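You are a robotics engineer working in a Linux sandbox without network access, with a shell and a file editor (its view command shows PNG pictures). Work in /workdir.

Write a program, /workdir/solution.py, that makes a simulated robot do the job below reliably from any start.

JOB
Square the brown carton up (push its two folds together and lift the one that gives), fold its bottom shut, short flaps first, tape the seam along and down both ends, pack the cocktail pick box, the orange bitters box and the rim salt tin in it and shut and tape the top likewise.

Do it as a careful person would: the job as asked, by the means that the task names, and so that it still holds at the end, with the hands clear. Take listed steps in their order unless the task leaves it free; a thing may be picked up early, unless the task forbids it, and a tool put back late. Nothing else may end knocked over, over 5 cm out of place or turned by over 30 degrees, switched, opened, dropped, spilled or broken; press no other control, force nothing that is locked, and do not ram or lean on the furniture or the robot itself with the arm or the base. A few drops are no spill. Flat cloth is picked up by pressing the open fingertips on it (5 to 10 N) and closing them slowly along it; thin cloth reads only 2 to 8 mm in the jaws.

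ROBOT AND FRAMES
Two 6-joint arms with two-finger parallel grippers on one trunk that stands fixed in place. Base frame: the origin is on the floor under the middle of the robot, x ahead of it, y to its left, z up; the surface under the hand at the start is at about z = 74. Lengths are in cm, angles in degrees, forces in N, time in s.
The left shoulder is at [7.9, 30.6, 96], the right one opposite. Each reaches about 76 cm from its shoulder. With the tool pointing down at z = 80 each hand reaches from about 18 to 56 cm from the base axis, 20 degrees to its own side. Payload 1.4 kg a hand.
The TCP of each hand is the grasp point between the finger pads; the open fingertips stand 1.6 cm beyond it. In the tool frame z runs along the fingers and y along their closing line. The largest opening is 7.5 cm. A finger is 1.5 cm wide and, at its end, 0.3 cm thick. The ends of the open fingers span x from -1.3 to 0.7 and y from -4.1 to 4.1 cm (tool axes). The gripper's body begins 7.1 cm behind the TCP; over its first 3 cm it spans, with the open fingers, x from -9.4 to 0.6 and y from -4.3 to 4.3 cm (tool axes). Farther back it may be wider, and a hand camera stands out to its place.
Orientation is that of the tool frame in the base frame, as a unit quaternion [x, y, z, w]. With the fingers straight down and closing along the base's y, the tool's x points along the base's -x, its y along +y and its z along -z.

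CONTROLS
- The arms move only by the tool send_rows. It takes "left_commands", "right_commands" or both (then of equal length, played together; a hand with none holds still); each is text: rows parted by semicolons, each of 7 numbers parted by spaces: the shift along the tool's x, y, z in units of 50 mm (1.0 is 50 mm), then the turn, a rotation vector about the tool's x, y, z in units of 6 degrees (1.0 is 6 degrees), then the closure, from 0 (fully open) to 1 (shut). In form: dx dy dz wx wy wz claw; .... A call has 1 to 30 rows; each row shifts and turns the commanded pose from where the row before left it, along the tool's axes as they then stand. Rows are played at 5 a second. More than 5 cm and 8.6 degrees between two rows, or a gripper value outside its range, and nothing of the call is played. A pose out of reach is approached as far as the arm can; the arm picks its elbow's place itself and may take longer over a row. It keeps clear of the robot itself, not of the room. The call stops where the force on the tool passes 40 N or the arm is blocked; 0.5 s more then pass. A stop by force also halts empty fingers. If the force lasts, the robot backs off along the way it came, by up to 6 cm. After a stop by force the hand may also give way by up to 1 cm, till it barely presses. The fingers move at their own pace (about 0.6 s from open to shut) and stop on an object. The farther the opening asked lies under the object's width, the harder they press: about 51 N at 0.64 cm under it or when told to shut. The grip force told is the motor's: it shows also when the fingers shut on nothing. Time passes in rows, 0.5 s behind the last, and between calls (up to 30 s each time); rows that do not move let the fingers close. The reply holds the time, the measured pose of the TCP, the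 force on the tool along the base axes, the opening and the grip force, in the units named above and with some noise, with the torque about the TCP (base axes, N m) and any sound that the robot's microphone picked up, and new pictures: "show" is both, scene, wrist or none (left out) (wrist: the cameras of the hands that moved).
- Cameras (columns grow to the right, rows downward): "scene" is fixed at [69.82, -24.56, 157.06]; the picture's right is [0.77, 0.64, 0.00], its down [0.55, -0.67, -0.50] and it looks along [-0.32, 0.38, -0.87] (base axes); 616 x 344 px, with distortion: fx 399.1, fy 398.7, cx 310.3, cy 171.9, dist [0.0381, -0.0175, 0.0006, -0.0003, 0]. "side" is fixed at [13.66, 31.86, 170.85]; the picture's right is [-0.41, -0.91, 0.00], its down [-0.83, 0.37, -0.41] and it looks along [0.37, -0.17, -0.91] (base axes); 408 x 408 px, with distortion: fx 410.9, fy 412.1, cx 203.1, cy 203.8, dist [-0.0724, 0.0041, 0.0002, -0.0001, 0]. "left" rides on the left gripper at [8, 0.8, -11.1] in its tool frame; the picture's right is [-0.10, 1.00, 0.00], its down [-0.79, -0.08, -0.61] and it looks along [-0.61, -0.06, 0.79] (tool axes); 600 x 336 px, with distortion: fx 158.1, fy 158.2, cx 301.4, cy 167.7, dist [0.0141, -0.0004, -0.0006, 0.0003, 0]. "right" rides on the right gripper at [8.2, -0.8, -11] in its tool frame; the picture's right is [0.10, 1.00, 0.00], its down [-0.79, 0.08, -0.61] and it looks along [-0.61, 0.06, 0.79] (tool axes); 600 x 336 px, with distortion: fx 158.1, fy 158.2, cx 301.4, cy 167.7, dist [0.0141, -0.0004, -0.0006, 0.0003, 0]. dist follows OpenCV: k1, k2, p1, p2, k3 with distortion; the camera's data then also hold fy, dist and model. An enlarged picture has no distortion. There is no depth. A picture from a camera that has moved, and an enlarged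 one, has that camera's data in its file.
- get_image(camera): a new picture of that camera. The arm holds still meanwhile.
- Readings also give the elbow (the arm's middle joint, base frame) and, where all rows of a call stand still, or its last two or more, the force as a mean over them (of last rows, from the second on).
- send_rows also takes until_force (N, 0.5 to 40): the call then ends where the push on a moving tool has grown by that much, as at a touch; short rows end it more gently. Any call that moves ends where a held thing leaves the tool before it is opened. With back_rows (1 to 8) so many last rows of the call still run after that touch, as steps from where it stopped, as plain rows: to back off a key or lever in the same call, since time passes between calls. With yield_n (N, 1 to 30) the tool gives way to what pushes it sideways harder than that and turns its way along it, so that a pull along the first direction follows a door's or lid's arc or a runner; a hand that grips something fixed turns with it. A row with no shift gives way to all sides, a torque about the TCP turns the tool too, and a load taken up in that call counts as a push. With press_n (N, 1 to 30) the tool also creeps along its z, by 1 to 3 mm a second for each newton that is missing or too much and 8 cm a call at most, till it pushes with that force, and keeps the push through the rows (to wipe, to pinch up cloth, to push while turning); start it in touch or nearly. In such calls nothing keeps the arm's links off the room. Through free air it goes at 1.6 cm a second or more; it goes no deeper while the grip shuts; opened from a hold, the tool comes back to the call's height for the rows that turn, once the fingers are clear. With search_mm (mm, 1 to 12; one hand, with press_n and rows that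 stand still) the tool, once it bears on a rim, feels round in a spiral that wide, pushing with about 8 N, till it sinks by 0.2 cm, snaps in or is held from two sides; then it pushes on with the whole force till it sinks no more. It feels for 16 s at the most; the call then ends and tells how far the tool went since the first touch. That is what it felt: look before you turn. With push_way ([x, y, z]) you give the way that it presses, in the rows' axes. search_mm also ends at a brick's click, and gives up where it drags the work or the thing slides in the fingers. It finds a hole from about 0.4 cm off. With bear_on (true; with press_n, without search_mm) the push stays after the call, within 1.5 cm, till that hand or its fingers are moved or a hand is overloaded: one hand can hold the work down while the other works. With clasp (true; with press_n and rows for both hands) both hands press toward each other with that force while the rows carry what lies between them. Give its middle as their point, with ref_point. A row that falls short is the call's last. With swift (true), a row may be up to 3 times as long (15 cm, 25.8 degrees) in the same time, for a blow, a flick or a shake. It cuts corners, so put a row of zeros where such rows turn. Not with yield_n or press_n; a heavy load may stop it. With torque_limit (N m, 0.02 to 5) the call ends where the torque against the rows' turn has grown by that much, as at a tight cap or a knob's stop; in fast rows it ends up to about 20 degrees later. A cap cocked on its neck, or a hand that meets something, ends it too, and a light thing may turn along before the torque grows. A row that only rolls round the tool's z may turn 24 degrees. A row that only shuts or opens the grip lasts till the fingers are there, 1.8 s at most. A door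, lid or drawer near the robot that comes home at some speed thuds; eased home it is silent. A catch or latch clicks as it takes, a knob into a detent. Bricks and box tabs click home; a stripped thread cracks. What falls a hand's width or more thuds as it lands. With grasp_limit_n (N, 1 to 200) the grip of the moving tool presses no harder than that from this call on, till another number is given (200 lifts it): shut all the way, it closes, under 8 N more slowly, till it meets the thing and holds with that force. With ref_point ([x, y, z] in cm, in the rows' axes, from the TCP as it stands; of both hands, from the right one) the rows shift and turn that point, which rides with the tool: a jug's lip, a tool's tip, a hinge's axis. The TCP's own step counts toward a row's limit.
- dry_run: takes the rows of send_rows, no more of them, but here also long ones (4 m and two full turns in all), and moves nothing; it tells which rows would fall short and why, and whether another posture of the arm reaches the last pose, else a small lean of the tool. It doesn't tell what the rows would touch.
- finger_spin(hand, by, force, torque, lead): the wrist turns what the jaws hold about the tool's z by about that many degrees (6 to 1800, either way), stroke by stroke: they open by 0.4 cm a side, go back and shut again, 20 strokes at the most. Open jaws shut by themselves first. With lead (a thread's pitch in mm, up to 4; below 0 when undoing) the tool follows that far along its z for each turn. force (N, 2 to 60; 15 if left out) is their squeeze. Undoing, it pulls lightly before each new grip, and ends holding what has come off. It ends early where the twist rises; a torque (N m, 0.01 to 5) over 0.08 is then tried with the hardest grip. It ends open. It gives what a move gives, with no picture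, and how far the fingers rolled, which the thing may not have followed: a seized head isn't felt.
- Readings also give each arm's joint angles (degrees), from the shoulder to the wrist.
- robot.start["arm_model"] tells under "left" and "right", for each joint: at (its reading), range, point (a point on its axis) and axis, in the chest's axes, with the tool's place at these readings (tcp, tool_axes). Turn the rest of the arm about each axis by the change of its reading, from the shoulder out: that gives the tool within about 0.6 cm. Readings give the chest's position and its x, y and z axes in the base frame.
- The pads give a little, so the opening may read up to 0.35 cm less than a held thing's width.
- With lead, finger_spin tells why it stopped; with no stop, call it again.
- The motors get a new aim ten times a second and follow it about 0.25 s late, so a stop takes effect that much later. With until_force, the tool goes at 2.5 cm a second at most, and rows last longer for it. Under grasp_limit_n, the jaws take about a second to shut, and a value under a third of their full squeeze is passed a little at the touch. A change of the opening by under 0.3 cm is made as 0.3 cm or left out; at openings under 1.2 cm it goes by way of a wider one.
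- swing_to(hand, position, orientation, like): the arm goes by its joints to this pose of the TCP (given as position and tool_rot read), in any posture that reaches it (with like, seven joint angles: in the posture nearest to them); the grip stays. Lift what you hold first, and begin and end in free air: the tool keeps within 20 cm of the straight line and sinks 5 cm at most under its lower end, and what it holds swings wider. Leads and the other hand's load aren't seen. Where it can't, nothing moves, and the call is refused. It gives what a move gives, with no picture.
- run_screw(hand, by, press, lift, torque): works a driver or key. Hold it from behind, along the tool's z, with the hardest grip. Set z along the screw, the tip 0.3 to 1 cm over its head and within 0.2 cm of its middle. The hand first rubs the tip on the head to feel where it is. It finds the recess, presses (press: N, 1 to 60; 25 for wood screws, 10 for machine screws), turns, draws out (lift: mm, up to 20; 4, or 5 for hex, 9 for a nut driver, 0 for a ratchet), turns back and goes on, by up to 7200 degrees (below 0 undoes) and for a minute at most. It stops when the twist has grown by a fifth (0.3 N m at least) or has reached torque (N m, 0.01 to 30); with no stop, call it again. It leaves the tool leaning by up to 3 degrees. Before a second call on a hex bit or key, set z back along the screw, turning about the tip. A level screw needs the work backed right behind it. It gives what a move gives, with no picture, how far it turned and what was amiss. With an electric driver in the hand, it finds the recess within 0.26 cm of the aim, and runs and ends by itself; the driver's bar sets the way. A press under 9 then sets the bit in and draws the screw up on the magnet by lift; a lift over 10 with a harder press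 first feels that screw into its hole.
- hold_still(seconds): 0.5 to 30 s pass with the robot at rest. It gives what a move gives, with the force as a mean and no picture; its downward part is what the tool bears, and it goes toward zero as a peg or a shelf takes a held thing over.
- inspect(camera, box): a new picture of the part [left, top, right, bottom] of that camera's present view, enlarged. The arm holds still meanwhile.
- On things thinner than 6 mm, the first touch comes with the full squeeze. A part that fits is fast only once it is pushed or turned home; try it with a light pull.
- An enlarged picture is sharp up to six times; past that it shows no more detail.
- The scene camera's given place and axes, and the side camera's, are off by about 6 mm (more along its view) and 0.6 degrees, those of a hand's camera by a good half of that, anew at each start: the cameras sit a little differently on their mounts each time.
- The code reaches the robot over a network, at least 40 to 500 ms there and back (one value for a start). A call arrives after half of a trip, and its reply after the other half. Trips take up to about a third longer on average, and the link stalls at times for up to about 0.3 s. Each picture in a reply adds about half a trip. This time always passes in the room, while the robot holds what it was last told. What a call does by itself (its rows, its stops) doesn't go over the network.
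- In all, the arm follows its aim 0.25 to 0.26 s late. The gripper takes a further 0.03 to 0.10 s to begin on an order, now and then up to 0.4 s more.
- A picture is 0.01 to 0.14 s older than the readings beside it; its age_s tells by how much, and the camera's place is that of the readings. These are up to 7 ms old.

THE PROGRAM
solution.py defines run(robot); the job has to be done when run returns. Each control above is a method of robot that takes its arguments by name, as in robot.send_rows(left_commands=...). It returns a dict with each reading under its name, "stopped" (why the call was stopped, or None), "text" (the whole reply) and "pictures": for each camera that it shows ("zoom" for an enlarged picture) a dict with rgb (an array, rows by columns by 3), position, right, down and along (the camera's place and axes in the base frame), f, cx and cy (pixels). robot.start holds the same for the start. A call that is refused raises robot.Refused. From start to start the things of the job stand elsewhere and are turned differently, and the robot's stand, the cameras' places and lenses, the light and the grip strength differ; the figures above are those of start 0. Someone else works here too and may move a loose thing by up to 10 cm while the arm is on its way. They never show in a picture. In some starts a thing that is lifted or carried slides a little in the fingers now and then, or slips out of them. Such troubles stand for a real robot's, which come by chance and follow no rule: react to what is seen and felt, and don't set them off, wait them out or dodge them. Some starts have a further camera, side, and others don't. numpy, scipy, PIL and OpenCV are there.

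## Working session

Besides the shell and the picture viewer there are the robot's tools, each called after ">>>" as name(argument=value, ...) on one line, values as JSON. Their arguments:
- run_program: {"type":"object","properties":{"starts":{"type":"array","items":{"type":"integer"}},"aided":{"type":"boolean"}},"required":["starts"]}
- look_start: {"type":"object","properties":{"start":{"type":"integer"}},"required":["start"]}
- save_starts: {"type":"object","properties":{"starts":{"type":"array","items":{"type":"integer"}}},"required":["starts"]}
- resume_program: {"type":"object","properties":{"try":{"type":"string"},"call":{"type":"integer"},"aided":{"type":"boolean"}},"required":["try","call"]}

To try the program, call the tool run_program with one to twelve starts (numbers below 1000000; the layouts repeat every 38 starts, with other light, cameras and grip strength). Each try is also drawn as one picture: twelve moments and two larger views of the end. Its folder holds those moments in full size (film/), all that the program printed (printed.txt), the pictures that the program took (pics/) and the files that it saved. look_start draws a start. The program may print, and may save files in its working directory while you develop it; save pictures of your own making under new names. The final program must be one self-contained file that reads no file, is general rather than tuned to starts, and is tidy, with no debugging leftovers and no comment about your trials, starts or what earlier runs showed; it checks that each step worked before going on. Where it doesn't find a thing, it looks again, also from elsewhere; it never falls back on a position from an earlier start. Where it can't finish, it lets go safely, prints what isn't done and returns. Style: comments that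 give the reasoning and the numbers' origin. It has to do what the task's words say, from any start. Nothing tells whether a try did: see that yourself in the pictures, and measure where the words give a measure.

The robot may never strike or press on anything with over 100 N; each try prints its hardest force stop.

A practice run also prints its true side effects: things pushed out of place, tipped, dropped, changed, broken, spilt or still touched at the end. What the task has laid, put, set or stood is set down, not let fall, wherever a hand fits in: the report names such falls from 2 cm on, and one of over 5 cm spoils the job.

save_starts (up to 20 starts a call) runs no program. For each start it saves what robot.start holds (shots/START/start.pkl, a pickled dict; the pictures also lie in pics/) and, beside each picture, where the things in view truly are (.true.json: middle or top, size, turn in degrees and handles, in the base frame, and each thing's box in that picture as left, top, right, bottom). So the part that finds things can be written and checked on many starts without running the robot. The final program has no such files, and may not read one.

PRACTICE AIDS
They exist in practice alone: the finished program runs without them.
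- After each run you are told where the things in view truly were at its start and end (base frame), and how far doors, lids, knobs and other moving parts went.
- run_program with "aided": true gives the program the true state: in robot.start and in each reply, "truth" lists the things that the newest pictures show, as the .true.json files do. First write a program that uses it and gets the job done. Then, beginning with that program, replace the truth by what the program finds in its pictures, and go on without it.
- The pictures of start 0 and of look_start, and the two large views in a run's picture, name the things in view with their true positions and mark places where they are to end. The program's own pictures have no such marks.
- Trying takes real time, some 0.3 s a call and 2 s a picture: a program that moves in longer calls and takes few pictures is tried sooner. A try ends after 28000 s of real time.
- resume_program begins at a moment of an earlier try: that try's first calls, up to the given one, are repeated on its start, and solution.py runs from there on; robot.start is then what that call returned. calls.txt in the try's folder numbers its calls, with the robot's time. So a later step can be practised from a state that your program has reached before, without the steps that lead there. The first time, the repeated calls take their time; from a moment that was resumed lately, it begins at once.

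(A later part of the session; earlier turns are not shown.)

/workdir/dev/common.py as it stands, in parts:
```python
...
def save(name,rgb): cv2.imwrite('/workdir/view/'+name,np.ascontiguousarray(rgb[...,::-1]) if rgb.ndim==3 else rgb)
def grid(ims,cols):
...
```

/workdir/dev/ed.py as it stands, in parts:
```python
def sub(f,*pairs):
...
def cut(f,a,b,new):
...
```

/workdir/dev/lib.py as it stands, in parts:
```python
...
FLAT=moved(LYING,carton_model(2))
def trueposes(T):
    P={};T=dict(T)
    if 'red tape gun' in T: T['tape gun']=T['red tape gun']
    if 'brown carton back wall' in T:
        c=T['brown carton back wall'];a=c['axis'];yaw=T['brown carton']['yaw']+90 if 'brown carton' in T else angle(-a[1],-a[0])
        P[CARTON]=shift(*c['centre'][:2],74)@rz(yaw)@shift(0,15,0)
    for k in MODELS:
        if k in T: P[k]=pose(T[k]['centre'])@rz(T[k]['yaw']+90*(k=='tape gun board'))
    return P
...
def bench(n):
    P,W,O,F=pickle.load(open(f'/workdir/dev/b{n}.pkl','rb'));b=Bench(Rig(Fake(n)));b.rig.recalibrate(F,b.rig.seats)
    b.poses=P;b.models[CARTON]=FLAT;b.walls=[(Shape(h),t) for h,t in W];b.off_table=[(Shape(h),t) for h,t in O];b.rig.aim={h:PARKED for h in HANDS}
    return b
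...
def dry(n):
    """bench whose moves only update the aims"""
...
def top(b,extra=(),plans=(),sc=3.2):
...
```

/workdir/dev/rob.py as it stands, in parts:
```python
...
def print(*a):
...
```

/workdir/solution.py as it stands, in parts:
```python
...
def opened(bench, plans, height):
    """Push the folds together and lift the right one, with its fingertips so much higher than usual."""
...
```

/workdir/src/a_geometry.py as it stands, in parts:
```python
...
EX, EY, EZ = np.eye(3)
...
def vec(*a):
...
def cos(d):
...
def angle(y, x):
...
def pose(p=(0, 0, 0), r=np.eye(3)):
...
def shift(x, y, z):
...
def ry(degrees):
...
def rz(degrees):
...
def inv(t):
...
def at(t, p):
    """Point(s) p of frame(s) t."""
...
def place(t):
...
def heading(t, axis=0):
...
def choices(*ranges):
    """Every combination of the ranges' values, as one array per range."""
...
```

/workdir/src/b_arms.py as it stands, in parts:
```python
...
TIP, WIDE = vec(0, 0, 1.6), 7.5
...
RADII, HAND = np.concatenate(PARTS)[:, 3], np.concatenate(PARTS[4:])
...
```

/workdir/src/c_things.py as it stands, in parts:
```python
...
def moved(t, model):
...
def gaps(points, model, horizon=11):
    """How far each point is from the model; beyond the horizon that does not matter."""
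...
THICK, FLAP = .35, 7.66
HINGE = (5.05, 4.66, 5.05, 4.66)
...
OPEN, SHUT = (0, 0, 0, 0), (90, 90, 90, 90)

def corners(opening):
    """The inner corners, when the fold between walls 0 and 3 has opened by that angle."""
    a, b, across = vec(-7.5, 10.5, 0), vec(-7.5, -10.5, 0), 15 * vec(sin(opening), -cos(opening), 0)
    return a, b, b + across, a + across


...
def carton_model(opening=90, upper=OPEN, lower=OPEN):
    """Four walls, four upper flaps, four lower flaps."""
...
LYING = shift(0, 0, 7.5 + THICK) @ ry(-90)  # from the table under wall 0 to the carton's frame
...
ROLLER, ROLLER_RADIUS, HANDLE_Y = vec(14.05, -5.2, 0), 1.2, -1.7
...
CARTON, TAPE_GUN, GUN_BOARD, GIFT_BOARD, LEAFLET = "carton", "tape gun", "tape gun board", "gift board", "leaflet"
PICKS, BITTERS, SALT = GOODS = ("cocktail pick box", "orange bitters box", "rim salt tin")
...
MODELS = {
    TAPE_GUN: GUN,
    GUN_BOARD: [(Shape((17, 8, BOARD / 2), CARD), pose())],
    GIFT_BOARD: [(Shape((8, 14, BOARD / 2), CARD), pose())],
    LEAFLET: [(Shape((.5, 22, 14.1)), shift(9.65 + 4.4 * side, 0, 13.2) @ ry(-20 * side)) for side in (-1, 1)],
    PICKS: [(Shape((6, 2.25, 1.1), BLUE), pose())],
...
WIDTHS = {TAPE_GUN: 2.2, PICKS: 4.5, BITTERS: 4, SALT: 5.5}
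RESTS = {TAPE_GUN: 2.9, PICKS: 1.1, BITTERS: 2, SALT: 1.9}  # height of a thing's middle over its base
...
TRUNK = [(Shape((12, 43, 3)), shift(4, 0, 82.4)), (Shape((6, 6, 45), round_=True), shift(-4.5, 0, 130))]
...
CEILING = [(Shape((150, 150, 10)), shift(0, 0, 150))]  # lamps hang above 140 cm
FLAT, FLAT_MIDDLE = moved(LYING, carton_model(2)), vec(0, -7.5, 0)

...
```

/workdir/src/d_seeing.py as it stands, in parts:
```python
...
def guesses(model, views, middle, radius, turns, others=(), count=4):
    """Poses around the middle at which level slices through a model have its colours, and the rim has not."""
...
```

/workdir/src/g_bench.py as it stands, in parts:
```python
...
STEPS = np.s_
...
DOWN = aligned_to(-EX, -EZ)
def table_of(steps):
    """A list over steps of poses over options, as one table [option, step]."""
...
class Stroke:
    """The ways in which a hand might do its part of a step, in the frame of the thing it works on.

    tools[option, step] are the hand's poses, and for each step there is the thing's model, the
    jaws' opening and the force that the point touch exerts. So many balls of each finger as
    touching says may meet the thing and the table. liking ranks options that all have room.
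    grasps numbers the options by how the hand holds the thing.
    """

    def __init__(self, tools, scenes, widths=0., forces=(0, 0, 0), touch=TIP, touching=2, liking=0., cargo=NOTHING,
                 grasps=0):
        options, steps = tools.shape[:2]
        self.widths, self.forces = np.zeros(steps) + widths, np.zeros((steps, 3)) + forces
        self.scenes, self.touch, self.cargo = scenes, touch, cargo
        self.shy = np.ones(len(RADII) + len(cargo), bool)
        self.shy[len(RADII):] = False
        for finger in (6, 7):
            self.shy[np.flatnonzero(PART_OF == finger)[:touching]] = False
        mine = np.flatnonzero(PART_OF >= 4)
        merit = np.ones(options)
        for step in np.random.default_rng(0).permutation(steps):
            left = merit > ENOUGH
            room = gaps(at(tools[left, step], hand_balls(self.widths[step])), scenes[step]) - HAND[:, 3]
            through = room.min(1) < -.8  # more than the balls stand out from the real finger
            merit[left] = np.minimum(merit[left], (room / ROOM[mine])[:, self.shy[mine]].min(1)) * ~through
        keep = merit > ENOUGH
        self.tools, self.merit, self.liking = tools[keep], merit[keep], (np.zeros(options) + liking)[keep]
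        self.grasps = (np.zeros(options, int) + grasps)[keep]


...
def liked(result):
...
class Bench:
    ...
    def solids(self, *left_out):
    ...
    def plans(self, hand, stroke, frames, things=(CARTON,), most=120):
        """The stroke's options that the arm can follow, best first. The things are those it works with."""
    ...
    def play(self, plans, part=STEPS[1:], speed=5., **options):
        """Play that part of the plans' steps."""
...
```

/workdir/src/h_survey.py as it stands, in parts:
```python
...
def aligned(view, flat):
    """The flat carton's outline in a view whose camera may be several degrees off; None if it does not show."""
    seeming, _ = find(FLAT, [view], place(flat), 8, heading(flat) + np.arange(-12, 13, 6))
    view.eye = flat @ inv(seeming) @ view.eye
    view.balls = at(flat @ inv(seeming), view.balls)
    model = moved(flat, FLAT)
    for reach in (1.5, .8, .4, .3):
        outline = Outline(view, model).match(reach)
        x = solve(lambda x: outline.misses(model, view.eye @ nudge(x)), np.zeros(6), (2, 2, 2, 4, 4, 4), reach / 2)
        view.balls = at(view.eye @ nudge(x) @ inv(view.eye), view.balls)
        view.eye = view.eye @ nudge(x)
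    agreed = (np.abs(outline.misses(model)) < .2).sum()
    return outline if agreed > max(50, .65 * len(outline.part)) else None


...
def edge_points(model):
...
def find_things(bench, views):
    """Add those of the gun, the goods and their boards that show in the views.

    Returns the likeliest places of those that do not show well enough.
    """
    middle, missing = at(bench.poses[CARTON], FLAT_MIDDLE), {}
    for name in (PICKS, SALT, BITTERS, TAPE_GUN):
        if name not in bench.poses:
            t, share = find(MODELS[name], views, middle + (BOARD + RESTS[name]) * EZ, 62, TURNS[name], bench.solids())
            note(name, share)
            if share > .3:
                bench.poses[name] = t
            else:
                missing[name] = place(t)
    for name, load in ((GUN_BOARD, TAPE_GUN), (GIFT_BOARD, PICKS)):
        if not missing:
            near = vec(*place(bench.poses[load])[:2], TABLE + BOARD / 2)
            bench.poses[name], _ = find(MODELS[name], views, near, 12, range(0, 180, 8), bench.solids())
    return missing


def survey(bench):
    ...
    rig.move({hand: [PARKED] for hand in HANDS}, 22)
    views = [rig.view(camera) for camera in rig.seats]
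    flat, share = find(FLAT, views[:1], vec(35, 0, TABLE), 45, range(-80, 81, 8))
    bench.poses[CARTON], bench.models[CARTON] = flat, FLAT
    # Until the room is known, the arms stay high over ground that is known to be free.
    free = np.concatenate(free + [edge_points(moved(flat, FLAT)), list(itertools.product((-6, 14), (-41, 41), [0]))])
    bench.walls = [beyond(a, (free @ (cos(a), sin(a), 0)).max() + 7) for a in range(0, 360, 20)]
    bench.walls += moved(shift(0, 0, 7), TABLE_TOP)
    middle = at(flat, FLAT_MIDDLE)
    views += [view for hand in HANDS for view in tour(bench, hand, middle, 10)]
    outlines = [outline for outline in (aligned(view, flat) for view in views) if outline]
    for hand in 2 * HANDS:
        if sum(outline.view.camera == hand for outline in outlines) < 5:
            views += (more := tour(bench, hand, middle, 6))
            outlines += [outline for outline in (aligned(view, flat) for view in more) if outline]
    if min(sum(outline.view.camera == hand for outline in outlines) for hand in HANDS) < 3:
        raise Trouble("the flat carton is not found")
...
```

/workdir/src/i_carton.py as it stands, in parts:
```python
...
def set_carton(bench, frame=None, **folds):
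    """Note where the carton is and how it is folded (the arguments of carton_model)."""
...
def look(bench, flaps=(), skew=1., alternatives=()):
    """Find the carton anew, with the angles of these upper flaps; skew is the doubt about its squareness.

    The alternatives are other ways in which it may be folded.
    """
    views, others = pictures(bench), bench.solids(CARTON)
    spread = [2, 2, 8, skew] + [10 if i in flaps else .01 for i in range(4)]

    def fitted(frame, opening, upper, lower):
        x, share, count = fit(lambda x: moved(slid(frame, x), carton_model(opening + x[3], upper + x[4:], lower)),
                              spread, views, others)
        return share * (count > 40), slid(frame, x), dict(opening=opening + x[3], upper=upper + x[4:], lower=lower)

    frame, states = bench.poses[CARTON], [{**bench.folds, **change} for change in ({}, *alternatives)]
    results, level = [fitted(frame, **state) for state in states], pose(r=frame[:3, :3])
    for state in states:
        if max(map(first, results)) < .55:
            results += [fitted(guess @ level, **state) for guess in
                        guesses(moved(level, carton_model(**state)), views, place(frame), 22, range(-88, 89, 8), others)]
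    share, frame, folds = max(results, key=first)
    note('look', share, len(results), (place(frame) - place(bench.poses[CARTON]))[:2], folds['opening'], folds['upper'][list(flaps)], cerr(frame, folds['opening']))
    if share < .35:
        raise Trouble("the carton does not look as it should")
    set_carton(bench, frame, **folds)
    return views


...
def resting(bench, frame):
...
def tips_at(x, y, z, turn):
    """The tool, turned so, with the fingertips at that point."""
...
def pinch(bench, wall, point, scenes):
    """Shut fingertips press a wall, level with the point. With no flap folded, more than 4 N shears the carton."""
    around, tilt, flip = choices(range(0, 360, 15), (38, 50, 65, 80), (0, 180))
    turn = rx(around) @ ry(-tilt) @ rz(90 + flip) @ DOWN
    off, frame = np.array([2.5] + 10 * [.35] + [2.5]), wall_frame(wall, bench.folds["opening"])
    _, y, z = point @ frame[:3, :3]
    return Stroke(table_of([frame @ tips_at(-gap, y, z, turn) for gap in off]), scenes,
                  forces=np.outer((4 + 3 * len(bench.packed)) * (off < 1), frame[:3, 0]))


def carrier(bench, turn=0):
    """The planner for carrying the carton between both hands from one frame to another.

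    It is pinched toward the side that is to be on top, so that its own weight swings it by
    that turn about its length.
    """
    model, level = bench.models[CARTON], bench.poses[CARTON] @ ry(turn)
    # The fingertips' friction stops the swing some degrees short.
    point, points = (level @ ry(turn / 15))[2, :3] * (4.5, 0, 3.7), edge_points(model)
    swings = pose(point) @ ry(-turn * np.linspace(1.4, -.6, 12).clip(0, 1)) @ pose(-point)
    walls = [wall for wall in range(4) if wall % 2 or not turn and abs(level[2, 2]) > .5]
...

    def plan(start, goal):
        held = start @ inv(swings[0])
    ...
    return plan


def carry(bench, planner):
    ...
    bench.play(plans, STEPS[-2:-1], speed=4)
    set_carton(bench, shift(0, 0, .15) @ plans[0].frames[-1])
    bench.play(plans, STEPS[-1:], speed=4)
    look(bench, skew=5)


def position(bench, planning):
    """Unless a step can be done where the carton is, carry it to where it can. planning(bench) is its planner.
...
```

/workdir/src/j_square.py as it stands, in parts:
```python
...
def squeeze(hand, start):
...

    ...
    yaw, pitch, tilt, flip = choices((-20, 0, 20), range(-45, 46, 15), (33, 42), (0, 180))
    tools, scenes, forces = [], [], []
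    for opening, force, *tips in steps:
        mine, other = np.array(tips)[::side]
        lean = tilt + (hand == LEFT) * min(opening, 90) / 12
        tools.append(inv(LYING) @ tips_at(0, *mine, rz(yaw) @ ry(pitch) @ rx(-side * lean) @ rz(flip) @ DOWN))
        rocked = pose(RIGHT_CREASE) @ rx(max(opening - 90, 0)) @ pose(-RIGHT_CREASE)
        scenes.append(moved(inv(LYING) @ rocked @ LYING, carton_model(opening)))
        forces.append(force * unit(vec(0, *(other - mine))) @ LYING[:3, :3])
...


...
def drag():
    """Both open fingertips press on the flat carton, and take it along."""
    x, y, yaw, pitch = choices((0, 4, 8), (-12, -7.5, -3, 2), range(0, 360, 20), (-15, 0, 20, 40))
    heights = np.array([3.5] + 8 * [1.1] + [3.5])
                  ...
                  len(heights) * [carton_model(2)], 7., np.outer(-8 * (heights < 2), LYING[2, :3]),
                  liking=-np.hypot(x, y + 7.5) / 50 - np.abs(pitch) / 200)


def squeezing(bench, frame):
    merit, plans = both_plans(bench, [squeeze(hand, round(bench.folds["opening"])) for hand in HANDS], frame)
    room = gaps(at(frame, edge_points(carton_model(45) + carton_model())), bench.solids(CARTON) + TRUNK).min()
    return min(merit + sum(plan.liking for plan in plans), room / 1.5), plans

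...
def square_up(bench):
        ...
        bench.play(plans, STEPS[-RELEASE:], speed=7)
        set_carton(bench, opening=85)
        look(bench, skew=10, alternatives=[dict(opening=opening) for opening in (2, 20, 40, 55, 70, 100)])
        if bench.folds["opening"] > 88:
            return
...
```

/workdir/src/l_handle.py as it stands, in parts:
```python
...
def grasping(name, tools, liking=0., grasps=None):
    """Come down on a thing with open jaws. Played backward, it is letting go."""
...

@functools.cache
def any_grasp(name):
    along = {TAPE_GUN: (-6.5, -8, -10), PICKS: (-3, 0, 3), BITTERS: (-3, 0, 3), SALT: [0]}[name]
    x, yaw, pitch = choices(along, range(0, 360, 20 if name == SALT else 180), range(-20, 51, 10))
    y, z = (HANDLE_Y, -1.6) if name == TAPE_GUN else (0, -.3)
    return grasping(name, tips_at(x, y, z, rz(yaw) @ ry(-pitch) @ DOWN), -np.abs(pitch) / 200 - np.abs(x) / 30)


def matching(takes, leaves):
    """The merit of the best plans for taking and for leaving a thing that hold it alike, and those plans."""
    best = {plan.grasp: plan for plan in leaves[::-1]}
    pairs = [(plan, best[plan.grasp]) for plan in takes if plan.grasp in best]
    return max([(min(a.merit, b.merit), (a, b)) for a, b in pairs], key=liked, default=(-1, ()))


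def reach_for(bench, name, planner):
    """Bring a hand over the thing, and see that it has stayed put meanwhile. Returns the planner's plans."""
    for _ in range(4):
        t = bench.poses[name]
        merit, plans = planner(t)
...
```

>>> resume_program(try="051_start0", call=274, aided=true)

```text
start 0: the program ran to its end; ended at 884 s after 53 calls; force stops 0; side effects: none; picture: runs/052_start0/film.png
truly, at the start (base frame, cm): brown carton middle [41.3, 12.3, 74.2], turned -105.0 degrees; cocktail pick box middle [41.1, 44.8, 76.0], turned -141.0 degrees; brown carton inside top [37.0, 13.5, 81.8], turned -105.0 degrees; orange bitters box middle [46.7, 37.8, 76.9], turned -141.0 degrees; rim salt tin middle [35.3, 52.0, 76.8], turned -141.0 degrees; brown carton back bottom flap middle [28.8, 0.1, 75.1], turned to 0.0 degrees (shut 90.0, open 0.0); brown carton back wall middle [37.4, -2.2, 75.1], turned to 178.0 degrees (shut 90.0, open 0.0); gift board middle [40.8, 45.2, 74.4], turned -141.0 degrees; brown carton front bottom flap middle [32.7, 14.6, 74.2], turned to 0.0 degrees (shut 90.0, open 0.0); brown carton back top flap middle [46.0, -4.5, 75.1], turned to 0.0 degrees (shut 90.0, open 0.0); brown carton left bottom flap middle [33.9, 17.4, 74.8], turned to 0.0 degrees (shut 90.0, open 0.0); brown carton left wall middle [42.1, 15.2, 74.8], turned to 2.0 degrees (shut 90.0, open 0.0); brown carton front top flap middle [49.9, 10.0, 74.2], turned to 0.0 degrees (shut 90.0, open 0.0); brown carton left top flap middle [50.3, 13.0, 74.8], turned to 0.0 degrees (shut 90.0, open 0.0); red tape gun middle [45.7, -29.5, 77.8], turned -17.0 degrees; tape gun board middle [46.1, -29.9, 74.4], turned -107.0 degrees
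truly, at the end (base frame, cm): brown carton middle [49.9, 9.5, 79.2], turned -44.0 degrees; cocktail pick box middle [41.1, 44.8, 76.0], turned -141.0 degrees; brown carton inside top [44.6, 3.9, 74.8], turned -44.0 degrees; orange bitters box middle [46.7, 37.8, 76.9], turned -141.0 degrees; rim salt tin middle [35.3, 52.0, 76.8], turned -141.0 degrees; brown carton left top flap middle [37.2, 11.0, 87.7], turned to 1.4 degrees (shut 90.0, open 0.0); brown carton back top flap middle [39.8, -2.1, 88.1], turned to 0.0 degrees (shut 90.0, open 0.0); brown carton left wall middle [37.1, 11.1, 79.2], turned to 87.4 degrees (shut 90.0, open 0.0); brown carton front top flap middle [49.9, 9.5, 88.1], turned to 1.1 degrees (shut 90.0, open 0.0); brown carton back wall middle [39.8, -2.1, 79.2], turned to 92.6 degrees (shut 90.0, open 0.0); brown carton left bottom flap middle [40.0, 8.6, 74.8], turned to 94.3 degrees (shut 90.0, open 0.0); brown carton right top flap middle [52.5, -3.6, 87.7], turned to 1.4 degrees (shut 90.0, open 0.0); brown carton back bottom flap middle [42.4, 0.7, 74.2], turned to 90.4 degrees (shut 90.0, open 0.0); brown carton front bottom flap middle [47.3, 6.7, 74.2], turned to 90.3 degrees (shut 90.0, open 0.0); brown carton right wall middle [52.6, -3.6, 79.2], turned to 87.4 degrees (shut 90.0, open 0.0); red tape gun middle [46.2, -29.4, 77.8], turned -61.0 degrees
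truly, parts that move: brown carton back bottom flap turns from 90 (shut) to 0 (open) degrees: 0 at the start, 0 to 90.5 on the way, 90.4 at the end; brown carton back wall turns from 90 (shut) to 0 (open) degrees: 178 at the start, 92.6 to 178 on the way, 92.6 at the end; brown carton front bottom flap turns from 90 (shut) to 0 (open) degrees: 0 at the start, 0 to 90.5 on the way, 90.3 at the end; brown carton back top flap turns from 90 (shut) to 0 (open) degrees: 0 at the start, -4.2 to 1.9 on the way, 0 at the end; brown carton left bottom flap turns from 90 (shut) to 0 (open) degrees: 0 at the start, 0 to 97.9 on the way, 94.3 at the end; brown carton left wall turns from 90 (shut) to 0 (open) degrees: 2 at the start, 2 to 87.4 on the way, 87.4 at the end; brown carton front top flap turns from 90 (shut) to 0 (open) degrees: 0 at the start, 0 to 6.3 on the way, 1.1 at the end; brown carton left top flap turns from 90 (shut) to 0 (open) degrees: 0 at the start, 0 to 5 on the way, 1.4 at the end
```

```bash
cd /workdir/dev && ./F zoom 4 0 9 0.55
```

```text
/workdir/runs/052_start0
274 carry it 0.91 ['left', 'right']
282 look 0.82 1 [ 0.6 -0.4] 92.62 [] err [-0.7 -0.3 0.1] 0.8 |C 41.0 -3.7 86.6 y -30.0 t 90 W 87 b 98 98 90 90 t 0 0 2 0
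284 |C 45.0 2.9 94.8 y -31.0 t 177 W 87 b 96 97 90 90 t 0 0 1 0
290 look 0.71 1 [ 0.3 -0.2] 92.58 [] err [-0.7 -0.3 0. ] 0.8 |C 45.1 2.8 89.5 y -30.0 t 180 W 87 b 96 - 90 90 t 0 0 1 0
290 position -1 0.91 (([44., 3.]), 49, 59)
290 carry it 0.95 ['left', 'right']
297 look 0.75 1 [-0. 0.] 92.55 [] err [-0.7 -0.3 0. ] 0.8 |C 45.1 2.8 89.5 y -30.0 t 180 W 87 b 96 - 90 90 t 0 0 1 0
299 |C 44.7 3.8 90.6 y -41.0 t 177 W 87 b 96 - 90 90 t 0 0 1 0
305 look 0.76 1 [0.5 0.3] 92.96 [] err [-0.7 -0.2 0. ] 0.8 |C 44.7 4.0 89.5 y -41.0 t 180 W 87 b 96 - 90 90 t 0 0 1 0
305 carry it 0.91 ['left', 'right']
312 look 0.81 1 [-0. -0.] 92.95 [] err [-0.7 -0.2 0. ] 0.8 |C 44.7 4.0 89.5 y -41.0 t 180 W 87 b - - 90 90 t 0 0 1 0
314 |C 50.1 9.4 79.2 y -44.0 t 90 W 87 b - - 90 90 t 5 4 1 0
320 look 0.78 1 [-0.2 -0. ] 91.80 [] err [-0.7 -0.3 0. ] 0.8 |C 49.9 9.5 79.2 y -44.0 t 90 W 87 b 94 95 90 90 t 1 1 1 0
320 == checkpoint flipped
2
```

```bash
cd /workdir/dev && ./C 052 283 285 | cut -c1-135; ./C 052 313 316| cut -c1-135; cat ../runs/052_start0/printed.txt | tail -3; python3 - <<'E'
from lib import *
I=[]
for n in (12,16,3,9,28,35):
    b=bench(n);im=top(b,sc=2.6);cv2.putText(im,str(n),(5,25),0,1,(0,0,0),2);I.append(im)
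save('p.png',grid(I,3))
E
```

```text
283 [32.6  4.3 86.5] 0.0 [-6  4  0] [51.5 -6.8 86. ] 0.0 [ 8 -4 -1] C 41.3 -4.0 86.7 -28.0 90 87 98 98 90 90 0 0 1 0 
284 [34.6  8.  92.3] 0.0 [-3  0  0] [53.4 -3.4 92.4] 0.0 [ 7 -3 -2] C 45.0 2.9 94.8 -31.0 177 87 96 97 90 90 0 0 1 0 
285 [34.7  7.9 86.1] 0.0 [-4  2  1] [53.6 -3.2 86.7] 0.0 [ 5 -2  2] C 45.1 2.8 89.5 -30.0 180 87 96 97 90 90 0 0 1 0 
313 [33.6  8.1 81.4] 0.0 [-6  3  0] [49.9 -6.4 81.6] 0.0 [ 6 -4  0] C 44.8 3.9 89.5 -40.0 180 87 - - 90 90 0 0 1 0 
314 [35.9 10.5 87.5] 0.0 [-1  0 -1] [51.7 -4.  87.7] 0.0 [-1 -3  0] C 50.1 9.4 79.2 -44.0 90 87 - - 90 90 5 4 1 0 
315 [35.5 10.4 82.9] 0.0 [-2  3  1] [52.1 -3.9 83.2] 0.0 [ 2 -3  1] C 50.1 9.4 79.2 -44.0 90 87 - - 90 90 1 1 1 0 
316 [33.9 11.8 82.4] 0.0 [ 0  0 -1] [53.9 -5.3 82.8] 0.0 [0 0 0] C 49.9 9.5 79.2 -44.0 90 87 - - 90 90 1 1 1 0 
```

View /workdir/view/p.png

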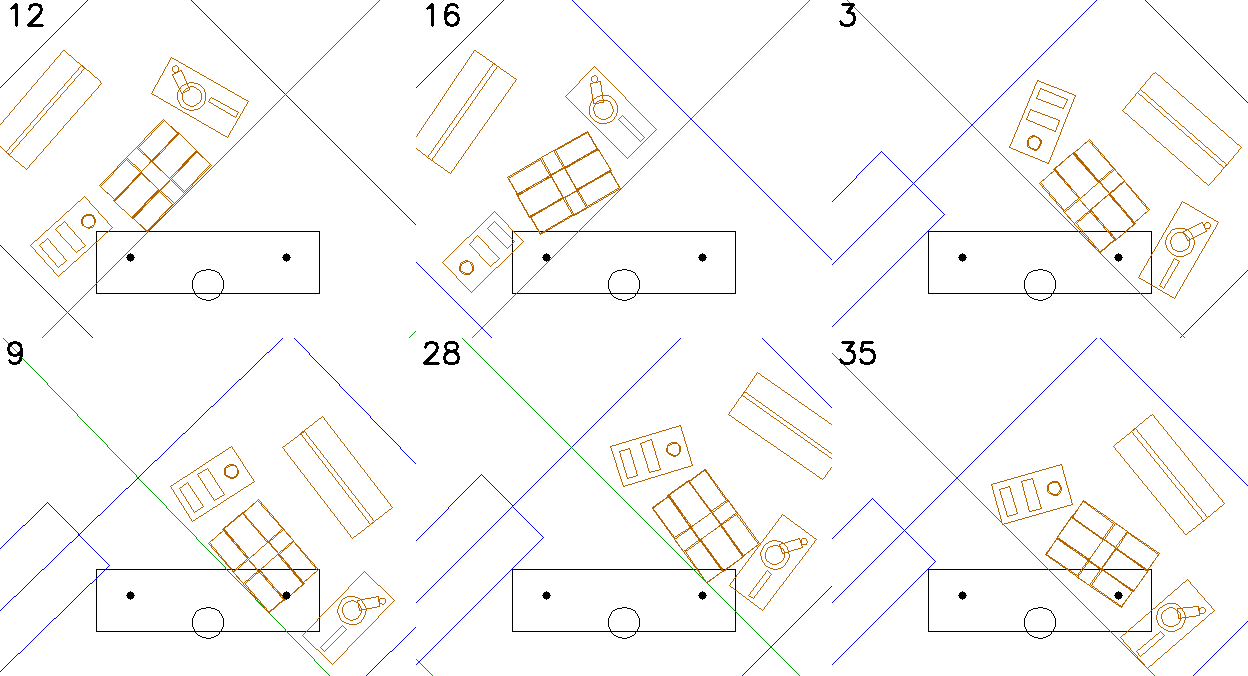

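```bash
cd /workdir/dev
cat > /tmp/e.py <<'E'
import sys;sys.path.insert(0,'/workdir/dev')
from ed import *
sub('src/c_things.py',("    return a, b, b + across, a + across","    return np.array([a, b, b + across, a + across]) + ahead_of_middle(opening)"),
("def corners(",'''def ahead_of_middle(opening):
    """How far wall 0 is shifted along the carton when that is not square."""
    return 7.5 * cos(opening) * EY


def corners('''),("FLAT, FLAT_MIDDLE = moved(LYING, carton_model(2)), vec(0, -7.5, 0)","FLAT = moved(LYING, carton_model(2))"))
sub('src/h_survey.py',("at(bench.poses[CARTON], FLAT_MIDDLE)","place(bench.poses[CARTON])"),("at(flat, FLAT_MIDDLE)","place(flat)"))
sub('src/j_square.py',("    tools, scenes, forces = [], [], []\n","    table, tools, scenes, forces = pose(ahead_of_middle(start)) @ inv(LYING), [], [], []\n"),
("tools.append(inv(LYING) @ tips_at(0, *mine","tools.append(table @ tips_at(0, *mine"),
("moved(inv(LYING) @ rocked @ LYING, carton","moved(table @ rocked @ LYING @ pose(-ahead_of_middle(opening)), carton"),
("(-12, -7.5, -3, 2)","(-4.5, 0, 4.5, 9.5)"),("y + 7.5)","y)"),
("    room = gaps(at(frame, edge_points(carton_model(45) + carton_model())), bench.solids(CARTON) + TRUNK).min()\n",
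 "    room = min(gaps(at(opened(bench, frame, opening), edge_points(carton_model(opening))), bench.solids(CARTON) + TRUNK).min()\n               for opening in (45, 90))\n"),
("def squeezing(",'''def opened(bench, frame, opening):
    """The carton's frame once it has opened that far, with its lower wall where it is."""
    return frame @ pose(ahead_of_middle(bench.folds["opening"]) - ahead_of_middle(opening))


def squeezing('''),
('''        set_carton(bench, opening=85)
        look(bench, skew=10, alternatives=[dict(opening=opening) for opening in (2, 20, 40, 55, 70, 100)])
''','''        look(bench, skew=10, alternatives=[dict(frame=opened(bench, bench.poses[CARTON], opening), opening=opening)
                                           for opening in (85, 20, 40, 55, 70, 100)])
'''))
sub('dev/lib.py',("    b.poses=P;b.models[CARTON]=FLAT;b.walls","    P[CARTON]=P[CARTON]@shift(0,-7.5,0);b.poses=P;b.models[CARTON]=FLAT;b.walls"),("@shift(0,15,0)","@shift(0,7.5,0)"))
cut('src/i_carton.py',"    frame, states = ","    share, frame, folds = max",'''    states = [{"frame": bench.poses[CARTON], **bench.folds, **change} for change in ({}, *alternatives)]
    results = [fitted(**state) for state in states]
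    for state in states:
        if max(map(first, results)) < .55:
            frame = state.pop("frame")
            level = pose(r=frame[:3, :3])
            results += [fitted(guess @ level, **state) for guess in
                        guesses(moved(level, carton_model(**state)), views, place(frame), 22, range(-88, 89, 8), others)]
''')
sub('src/i_carton.py',("other ways in which it may be folded","other ways in which it may stand or be folded"),("(4.5, 0, 3.7)","(4.5, 0, 3.1)"),("4 + 3 * len","4.5 + 3 * len"),
('''    set_carton(bench, shift(0, 0, .15) @ plans[0].frames[-1])
    bench.play(plans, STEPS[-1:], speed=4)
    look(bench, skew=5)
''','''    bench.play(plans, STEPS[-1:], speed=4)
    start, goal = bench.poses[CARTON], resting(bench, plans[0].frames[-1])
    set_carton(bench, goal)
    look(bench, skew=5, alternatives=[dict(frame=frame) for frame in (start, *resting(bench, goal @ ry(vec(90, -90))))])
'''))
cut('src/l_handle.py','@functools.cache\ndef any_grasp','def matching','''@functools.cache
def grasp_tools(name):
    """The ways to hold a thing, as the tool's poses in its frame, and how they are liked."""
    along, heights = {TAPE_GUN: ((-6.5, -8, -10), [-1.6]), PICKS: (range(-4, 5, 2), [-.4]),
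                      BITTERS: ((-3, -1.5, 0, 1.5, 3), (-.4, .5)), SALT: ([-.4], (-.4, .3))}[name]
    x, z, yaw, pitch = choices(along, heights, (0, 180)[:1 + (name == TAPE_GUN)], (-20, -10, *range(0, 33, 4), 40, 50))
    return (tips_at(x, HANDLE_Y * (name == TAPE_GUN), z, rz(yaw) @ ry(pitch) @ DOWN),
            -np.abs(pitch) / 300 - np.abs(x) / 40 - (z - z.min()) / 12)


@functools.cache
def any_grasp(name):
    tools, liking = grasp_tools(name)
    grasps, alike = choices(range(len(tools)), range(0, 360, {TAPE_GUN: 360, SALT: 20}.get(name, 180)))
    grasps = grasps.astype(int)
    return grasping(name, rz(alike) @ tools[grasps], liking[grasps], grasps)


''')
sub('src/l_handle.py',("(-20, -10, *range(0, 33, 4), 40, 50)","(-50, -40, -30, -20, -10, *range(0, 33, 4))"))
sub('src/g_bench.py',("                 grasps=0):","                 grasps=0, slack=0.):"),("scenes[step]) - HAND[:, 3]\n","scenes[step]) - HAND[:, 3] + slack\n"),
("how the hand holds the thing.\n","how the hand holds the thing. With slack, the hand may come that much nearer.\n"))
open('/workdir/src/n_pack.py','w').write('''

# ---------------------------------------------------------------- packing
# The whole hand goes into the carton, and fits only lengthwise, near the middle line. The two
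# tall goods keep out of the sweep of the short flap at -y, so that this can be creased deep.

FLOOR = -HINGE[1] + THICK / 2
BERTHS = {PICKS: ([-2.6], (-3.6, -3.1)), BITTERS: ((2.6, 2.9), (1.7, 2.4, 3.1, 3.8)), SALT: ((-2.6, -2.9), (5.8, 6.3, 6.8))}
RIM = HINGE[0] + FLAP


def packing(bench, name):
    tools, _ = grasp_tools(name)
    grasps, x, y, way, drop = choices(range(len(tools)), *BERTHS[name], (0, 180), (.6, 1.1, 1.6))
    berths = shift(x, y, FLOOR + RESTS[name] + drop) @ rz(way)
    scene = bench.models[CARTON] + [part for other, t in bench.packed.items() for part in moved(t, MODELS[other])]
    lifts = np.linspace(RIM - FLOOR + 2, 0, 12)
    return Stroke(table_of([shift(0, 0, lift) @ berths @ tools[grasps.astype(int)] for lift in lifts]), len(lifts) * [scene],
                  WIDTHS[name] + .8, touching=0, liking=-drop / 5, grasps=grasps.astype(int), slack=.4)
''')
E
python3 /tmp/e.py; cat > /tmp/a.py <<'E'
import sys;sys.path.insert(0,'/workdir/dev')
from lib import *
b=dry(0);set_carton(b,shift(38,10,79.22),opening=90,upper=OPEN,lower=SHUT)
for order in (GOODS,(PICKS,SALT,BITTERS)):
  b.packed={}
  for name in order:
    s=packing(b,name);T,L=grasp_tools(name);print(name,len(s.tools))
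    for i in np.argsort(-s.merit-s.liking-L[s.grasps])[:40:8]:
        g=T[s.grasps[i]];t=s.tools[i,-1]@inv(g);print('  %.2f'%s.merit[i],place(t)-(0,0,FLOOR+RESTS[name]),round(heading(t)),'tip',at(g,TIP),'pitch',round(angle(-g[0,2],-g[2,2])))
    b.packed[name]=shift(*{PICKS:(-2.6,-3.4),BITTERS:(2.7,2),SALT:(-2.7,6.3)}[name],FLOOR+RESTS[name]+.2)@rz(90)
E
sed -i 's/@ rz(way)$/@ rz(90 + way)/' ../src/n_pack.py; python3 /tmp/a.py
```

```text
cocktail pick box 0
orange bitters box 0
rim salt tin 0
cocktail pick box 0
rim salt tin 0
orange bitters box 0
```

```bash
cd /workdir && wc -l src/*.py && cat src/n_pack.py && cat src/l_handle.py && cat /tmp/a.py
```

```text
  124 src/a_geometry.py
  124 src/b_arms.py
  155 src/c_things.py
  224 src/d_seeing.py
   70 src/e_paths.py
  101 src/f_rig.py
  195 src/g_bench.py
  212 src/h_survey.py
  208 src/i_carton.py
  112 src/j_square.py
  115 src/k_fold.py
  165 src/l_handle.py
  124 src/m_tape.py
   19 src/n_pack.py
 1948 total


# ---------------------------------------------------------------- packing
# The whole hand goes into the carton, and fits only lengthwise, near the middle line. The two
# tall goods keep out of the sweep of the short flap at -y, so that this can be creased deep.

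FLOOR = -HINGE[1] + THICK / 2
BERTHS = {PICKS: ([-2.6], (-3.6, -3.1)), BITTERS: ((2.6, 2.9), (1.7, 2.4, 3.1, 3.8)), SALT: ((-2.6, -2.9), (5.8, 6.3, 6.8))}
RIM = HINGE[0] + FLAP


def packing(bench, name):
    tools, _ = grasp_tools(name)
    grasps, x, y, way, drop = choices(range(len(tools)), *BERTHS[name], (0, 180), (.6, 1.1, 1.6))
    berths = shift(x, y, FLOOR + RESTS[name] + drop) @ rz(90 + way)
    scene = bench.models[CARTON] + [part for other, t in bench.packed.items() for part in moved(t, MODELS[other])]
    lifts = np.linspace(RIM - FLOOR + 2, 0, 12)
    return Stroke(table_of([shift(0, 0, lift) @ berths @ tools[grasps.astype(int)] for lift in lifts]), len(lifts) * [scene],
                  WIDTHS[name] + .8, touching=0, liking=-drop / 5, grasps=grasps.astype(int), slack=.4)


# ---------------------------------------------------------------- taking up and setting down

GUN_WEIGHT, GUN_MIDDLE = 3.6, vec(2.5, -.5, 0)
LIFT = 5.


class Slipped(Trouble):
    """A thing is not, or no longer, in the fingers."""


def locate(bench, name, hand=None):
    """Find a loose thing anew; if it does not show from here, look for it with that hand's camera."""
    views = pictures(bench)
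    for _ in range(3):
        t, model, others = bench.poses[name], bench.models[name], bench.solids(name)
        x, share, count = fit(lambda x: moved(slid(t, x), model), (2, 2, 10), views, others)
        results = [(share * (count > 15), slid(t, x))]
        if first(results[0]) < .5:
            results += [find(model, views, vec(*place(t)[:2], TABLE + base + RESTS[name]), 16, TURNS[name], others)[::-1]
                        for base in (BOARD, 0)]
        share, t = max(results, key=first)
        note('locate', name, share, len(results), terr(name, t))
        if share > .35:
            bench.poses[name] = t
            return
        views += tour(bench, hand or min(HANDS, key=lambda hand: norm(MOUNT[hand] - place(t))), place(bench.poses[name]), 3)
    raise Trouble(f"the {name} is lost from sight")


def grasping(name, tools, liking=0., grasps=None):
    """Come down on a thing with open jaws. Played backward, it is letting go."""
    above = shift(0, 0, LIFT) @ tools
    return Stroke(table_of([above, shift(0, 0, LIFT / 2) @ tools, tools]), 3 * [MODELS[name]], min(WIDTHS[name] + 2.6, WIDE),
                  touching=10, liking=liking, grasps=np.arange(len(tools)) if grasps is None else grasps)


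@functools.cache
def grasp_tools(name):
    """The ways to hold a thing, as the tool's poses in its frame, and how they are liked."""
    along, heights = {TAPE_GUN: ((-6.5, -8, -10), [-1.6]), PICKS: (range(-4, 5, 2), [-.4]),
                      BITTERS: ((-3, -1.5, 0, 1.5, 3), (-.4, .5)), SALT: ([-.4], (-.4, .3))}[name]
    x, z, yaw, pitch = choices(along, heights, (0, 180)[:1 + (name == TAPE_GUN)], (-50, -40, -30, -20, -10, *range(0, 33, 4)))
    return (tips_at(x, HANDLE_Y * (name == TAPE_GUN), z, rz(yaw) @ ry(pitch) @ DOWN),
            -np.abs(pitch) / 300 - np.abs(x) / 40 - (z - z.min()) / 12)


@functools.cache
def any_grasp(name):
    tools, liking = grasp_tools(name)
    grasps, alike = choices(range(len(tools)), range(0, 360, {TAPE_GUN: 360, SALT: 20}.get(name, 180)))
    grasps = grasps.astype(int)
    return grasping(name, rz(alike) @ tools[grasps], liking[grasps], grasps)


def matching(takes, leaves):
    """The merit of the best plans for taking and for leaving a thing that hold it alike, and those plans."""
    best = {plan.grasp: plan for plan in leaves[::-1]}
    pairs = [(plan, best[plan.grasp]) for plan in takes if plan.grasp in best]
    return max([(min(a.merit, b.merit), (a, b)) for a, b in pairs], key=liked, default=(-1, ()))


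def reach_for(bench, name, planner):
    """Bring a hand over the thing, and see that it has stayed put meanwhile. Returns the planner's plans."""
    for _ in range(4):
        t = bench.poses[name]
        merit, plans = planner(t)
        if not plans:
            break
        note('take', name, merit, plans[0].hand)
        bench.ready(plans[0])
        locate(bench, name, plans[0].hand)
        change = bench.poses[name] @ inv(t)
        if norm(at(change @ t, BALLS[name][:, :3]) - at(t, BALLS[name][:, :3])).max() < 1.2:
            plans[0].frames = change @ plans[0].frames
            bench.ready(plans[0])
            return plans
    raise Slipped(f"the {name} has been moved")


def take(bench, name, plan):
    rig, hand, t = bench.rig, plan.hand, bench.poses[name]
    bench.play([plan])
    bench.grip({hand: 0}, grasp_limit_n=200 if name == TAPE_GUN else 15)  # the goods' boxes are thin
    held = inv(plan.frames[-1] @ plan.tools[-1]) @ t
    bench.held[hand] = name, held
    if not holds(bench, hand):
        del bench.held[hand]
        bench.grip({hand: WIDE})
        bench.play([plan], STEPS[::-1])
        raise Slipped(f"the fingers have missed the {name}")
    del bench.poses[name]
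    bench.cargo[hand] = cargo_of(name, held)
    if name == TAPE_GUN:
        rig.borne[hand] = [(at(held, GUN_MIDDLE), GUN_WEIGHT * EZ)]
    rig.move({hand: bench.postures(plan)[::-1]}, 5)


def cargo_of(name, held):
    return np.column_stack([at(held, BALLS[name][:, :3]), BALLS[name][:, 3]])


def holds(bench, hand):
    return abs(bench.rig.opening(hand) - WIDTHS[bench.held[hand][0]] + .1) < .5


def let_go(bench, hand, width):
    name, held = bench.held.pop(hand)
    bench.cargo[hand], bench.rig.borne[hand] = NOTHING, []
    bench.rig.move({hand: [bench.rig.aim[hand]]}, 4)
    bench.grip({hand: width})


def set_down(bench, plan):
    hand, name = plan.hand, bench.held[plan.hand][0]
    bench.clear_way(plan)
    bench.go(hand, bench.postures(plan)[0], 15)
    bench.rig.move({hand: bench.postures(plan)}, 4)
    let_go(bench, hand, plan.stroke.widths[-1])
    bench.poses[name] = plan.frames[-1]
    bench.play([plan], STEPS[::-1], 8)


def fetching(bench, name, hand, start):
    """The planner for taking the thing from the start to some goal."""
    def plans(t):
        return bench.plans(hand, any_grasp(name), t, [name], 200)

    takes = plans(start)
    return lambda goal: matching(takes, takes and plans(goal))


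def transfer(bench, name, goal):
    plans = reach_for(bench, name, lambda t: max([fetching(bench, name, hand, t)(goal) for hand in HANDS], key=liked))
    take(bench, name, plans[0])
    set_down(bench, plans[1])
    locate(bench, name)


def resting_places(bench, name):
    """Poses in which the thing lies free, wholly on a board or wholly on the table; the nearest first."""
    t, balls = bench.poses[name], BALLS[name]
    x, y, turn, base = choices(range(-30, 31, 2), range(-30, 31, 2), range(-180, 180, 15) if name != SALT else [0], (0, BOARD))
    poses = shift(t[0, 3] + x, t[1, 3] + y, TABLE + base + RESTS[name]) @ rz(heading(t) + turn)
    order = np.argsort(np.hypot(x, y) + np.abs(turn) / 15)
    poses, base = poses[order], base[order]
    points, foot = at(poses, balls[:, :3]), balls[:, 3] > RESTS[name] - .1
    off_boards = gaps(points[:, foot] * (1, 1, 0) + TABLE * EZ, bench.solids(*set(bench.poses) - {GUN_BOARD, GIFT_BOARD}))
    steady = np.where(base > 0, off_boards.max(1) < .1, (off_boards - balls[foot, 3]).min(1) > 1.5)
    steady &= gaps(points[:, foot], bench.off_table).min(1) > 4
    room = gaps(points, bench.solids(name, GUN_BOARD, GIFT_BOARD) + bench.walls + TRUNK) - balls[:, 3]
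    return poses[steady & (room.min(1) > 3)]


def within_reach(bench, name, judge):
    """If the judge does not like where the thing lies, lay it where it does."""
    t = bench.poses[name]
    if (merit := judge(t)) < .45:
        fetchers = [fetching(bench, name, hand, t) for hand in HANDS]
        goal, better = best_of(resting_places(bench, name)[:3000],
                               [judge, lambda goal: max(fetch(goal)[0] for fetch in fetchers)], .7)
        note('fetch', name, merit, better, goal is not None and (place(goal) - place(t), heading(goal) - heading(t)))
        if goal is not None and better > merit + .1:
            transfer(bench, name, goal)
import sys;sys.path.insert(0,'/workdir/dev')
from lib import *
b=dry(0);set_carton(b,shift(38,10,79.22),opening=90,upper=OPEN,lower=SHUT)
for order in (GOODS,(PICKS,SALT,BITTERS)):
  b.packed={}
  for name in order:
    s=packing(b,name);T,L=grasp_tools(name);print(name,len(s.tools))
    for i in np.argsort(-s.merit-s.liking-L[s.grasps])[:40:8]:
        g=T[s.grasps[i]];t=s.tools[i,-1]@inv(g);print('  %.2f'%s.merit[i],place(t)-(0,0,FLOOR+RESTS[name]),round(heading(t)),'tip',at(g,TIP),'pitch',round(angle(-g[0,2],-g[2,2])))
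    b.packed[name]=shift(*{PICKS:(-2.6,-3.4),BITTERS:(2.7,2),SALT:(-2.7,6.3)}[name],FLOOR+RESTS[name]+.2)@rz(90)
```

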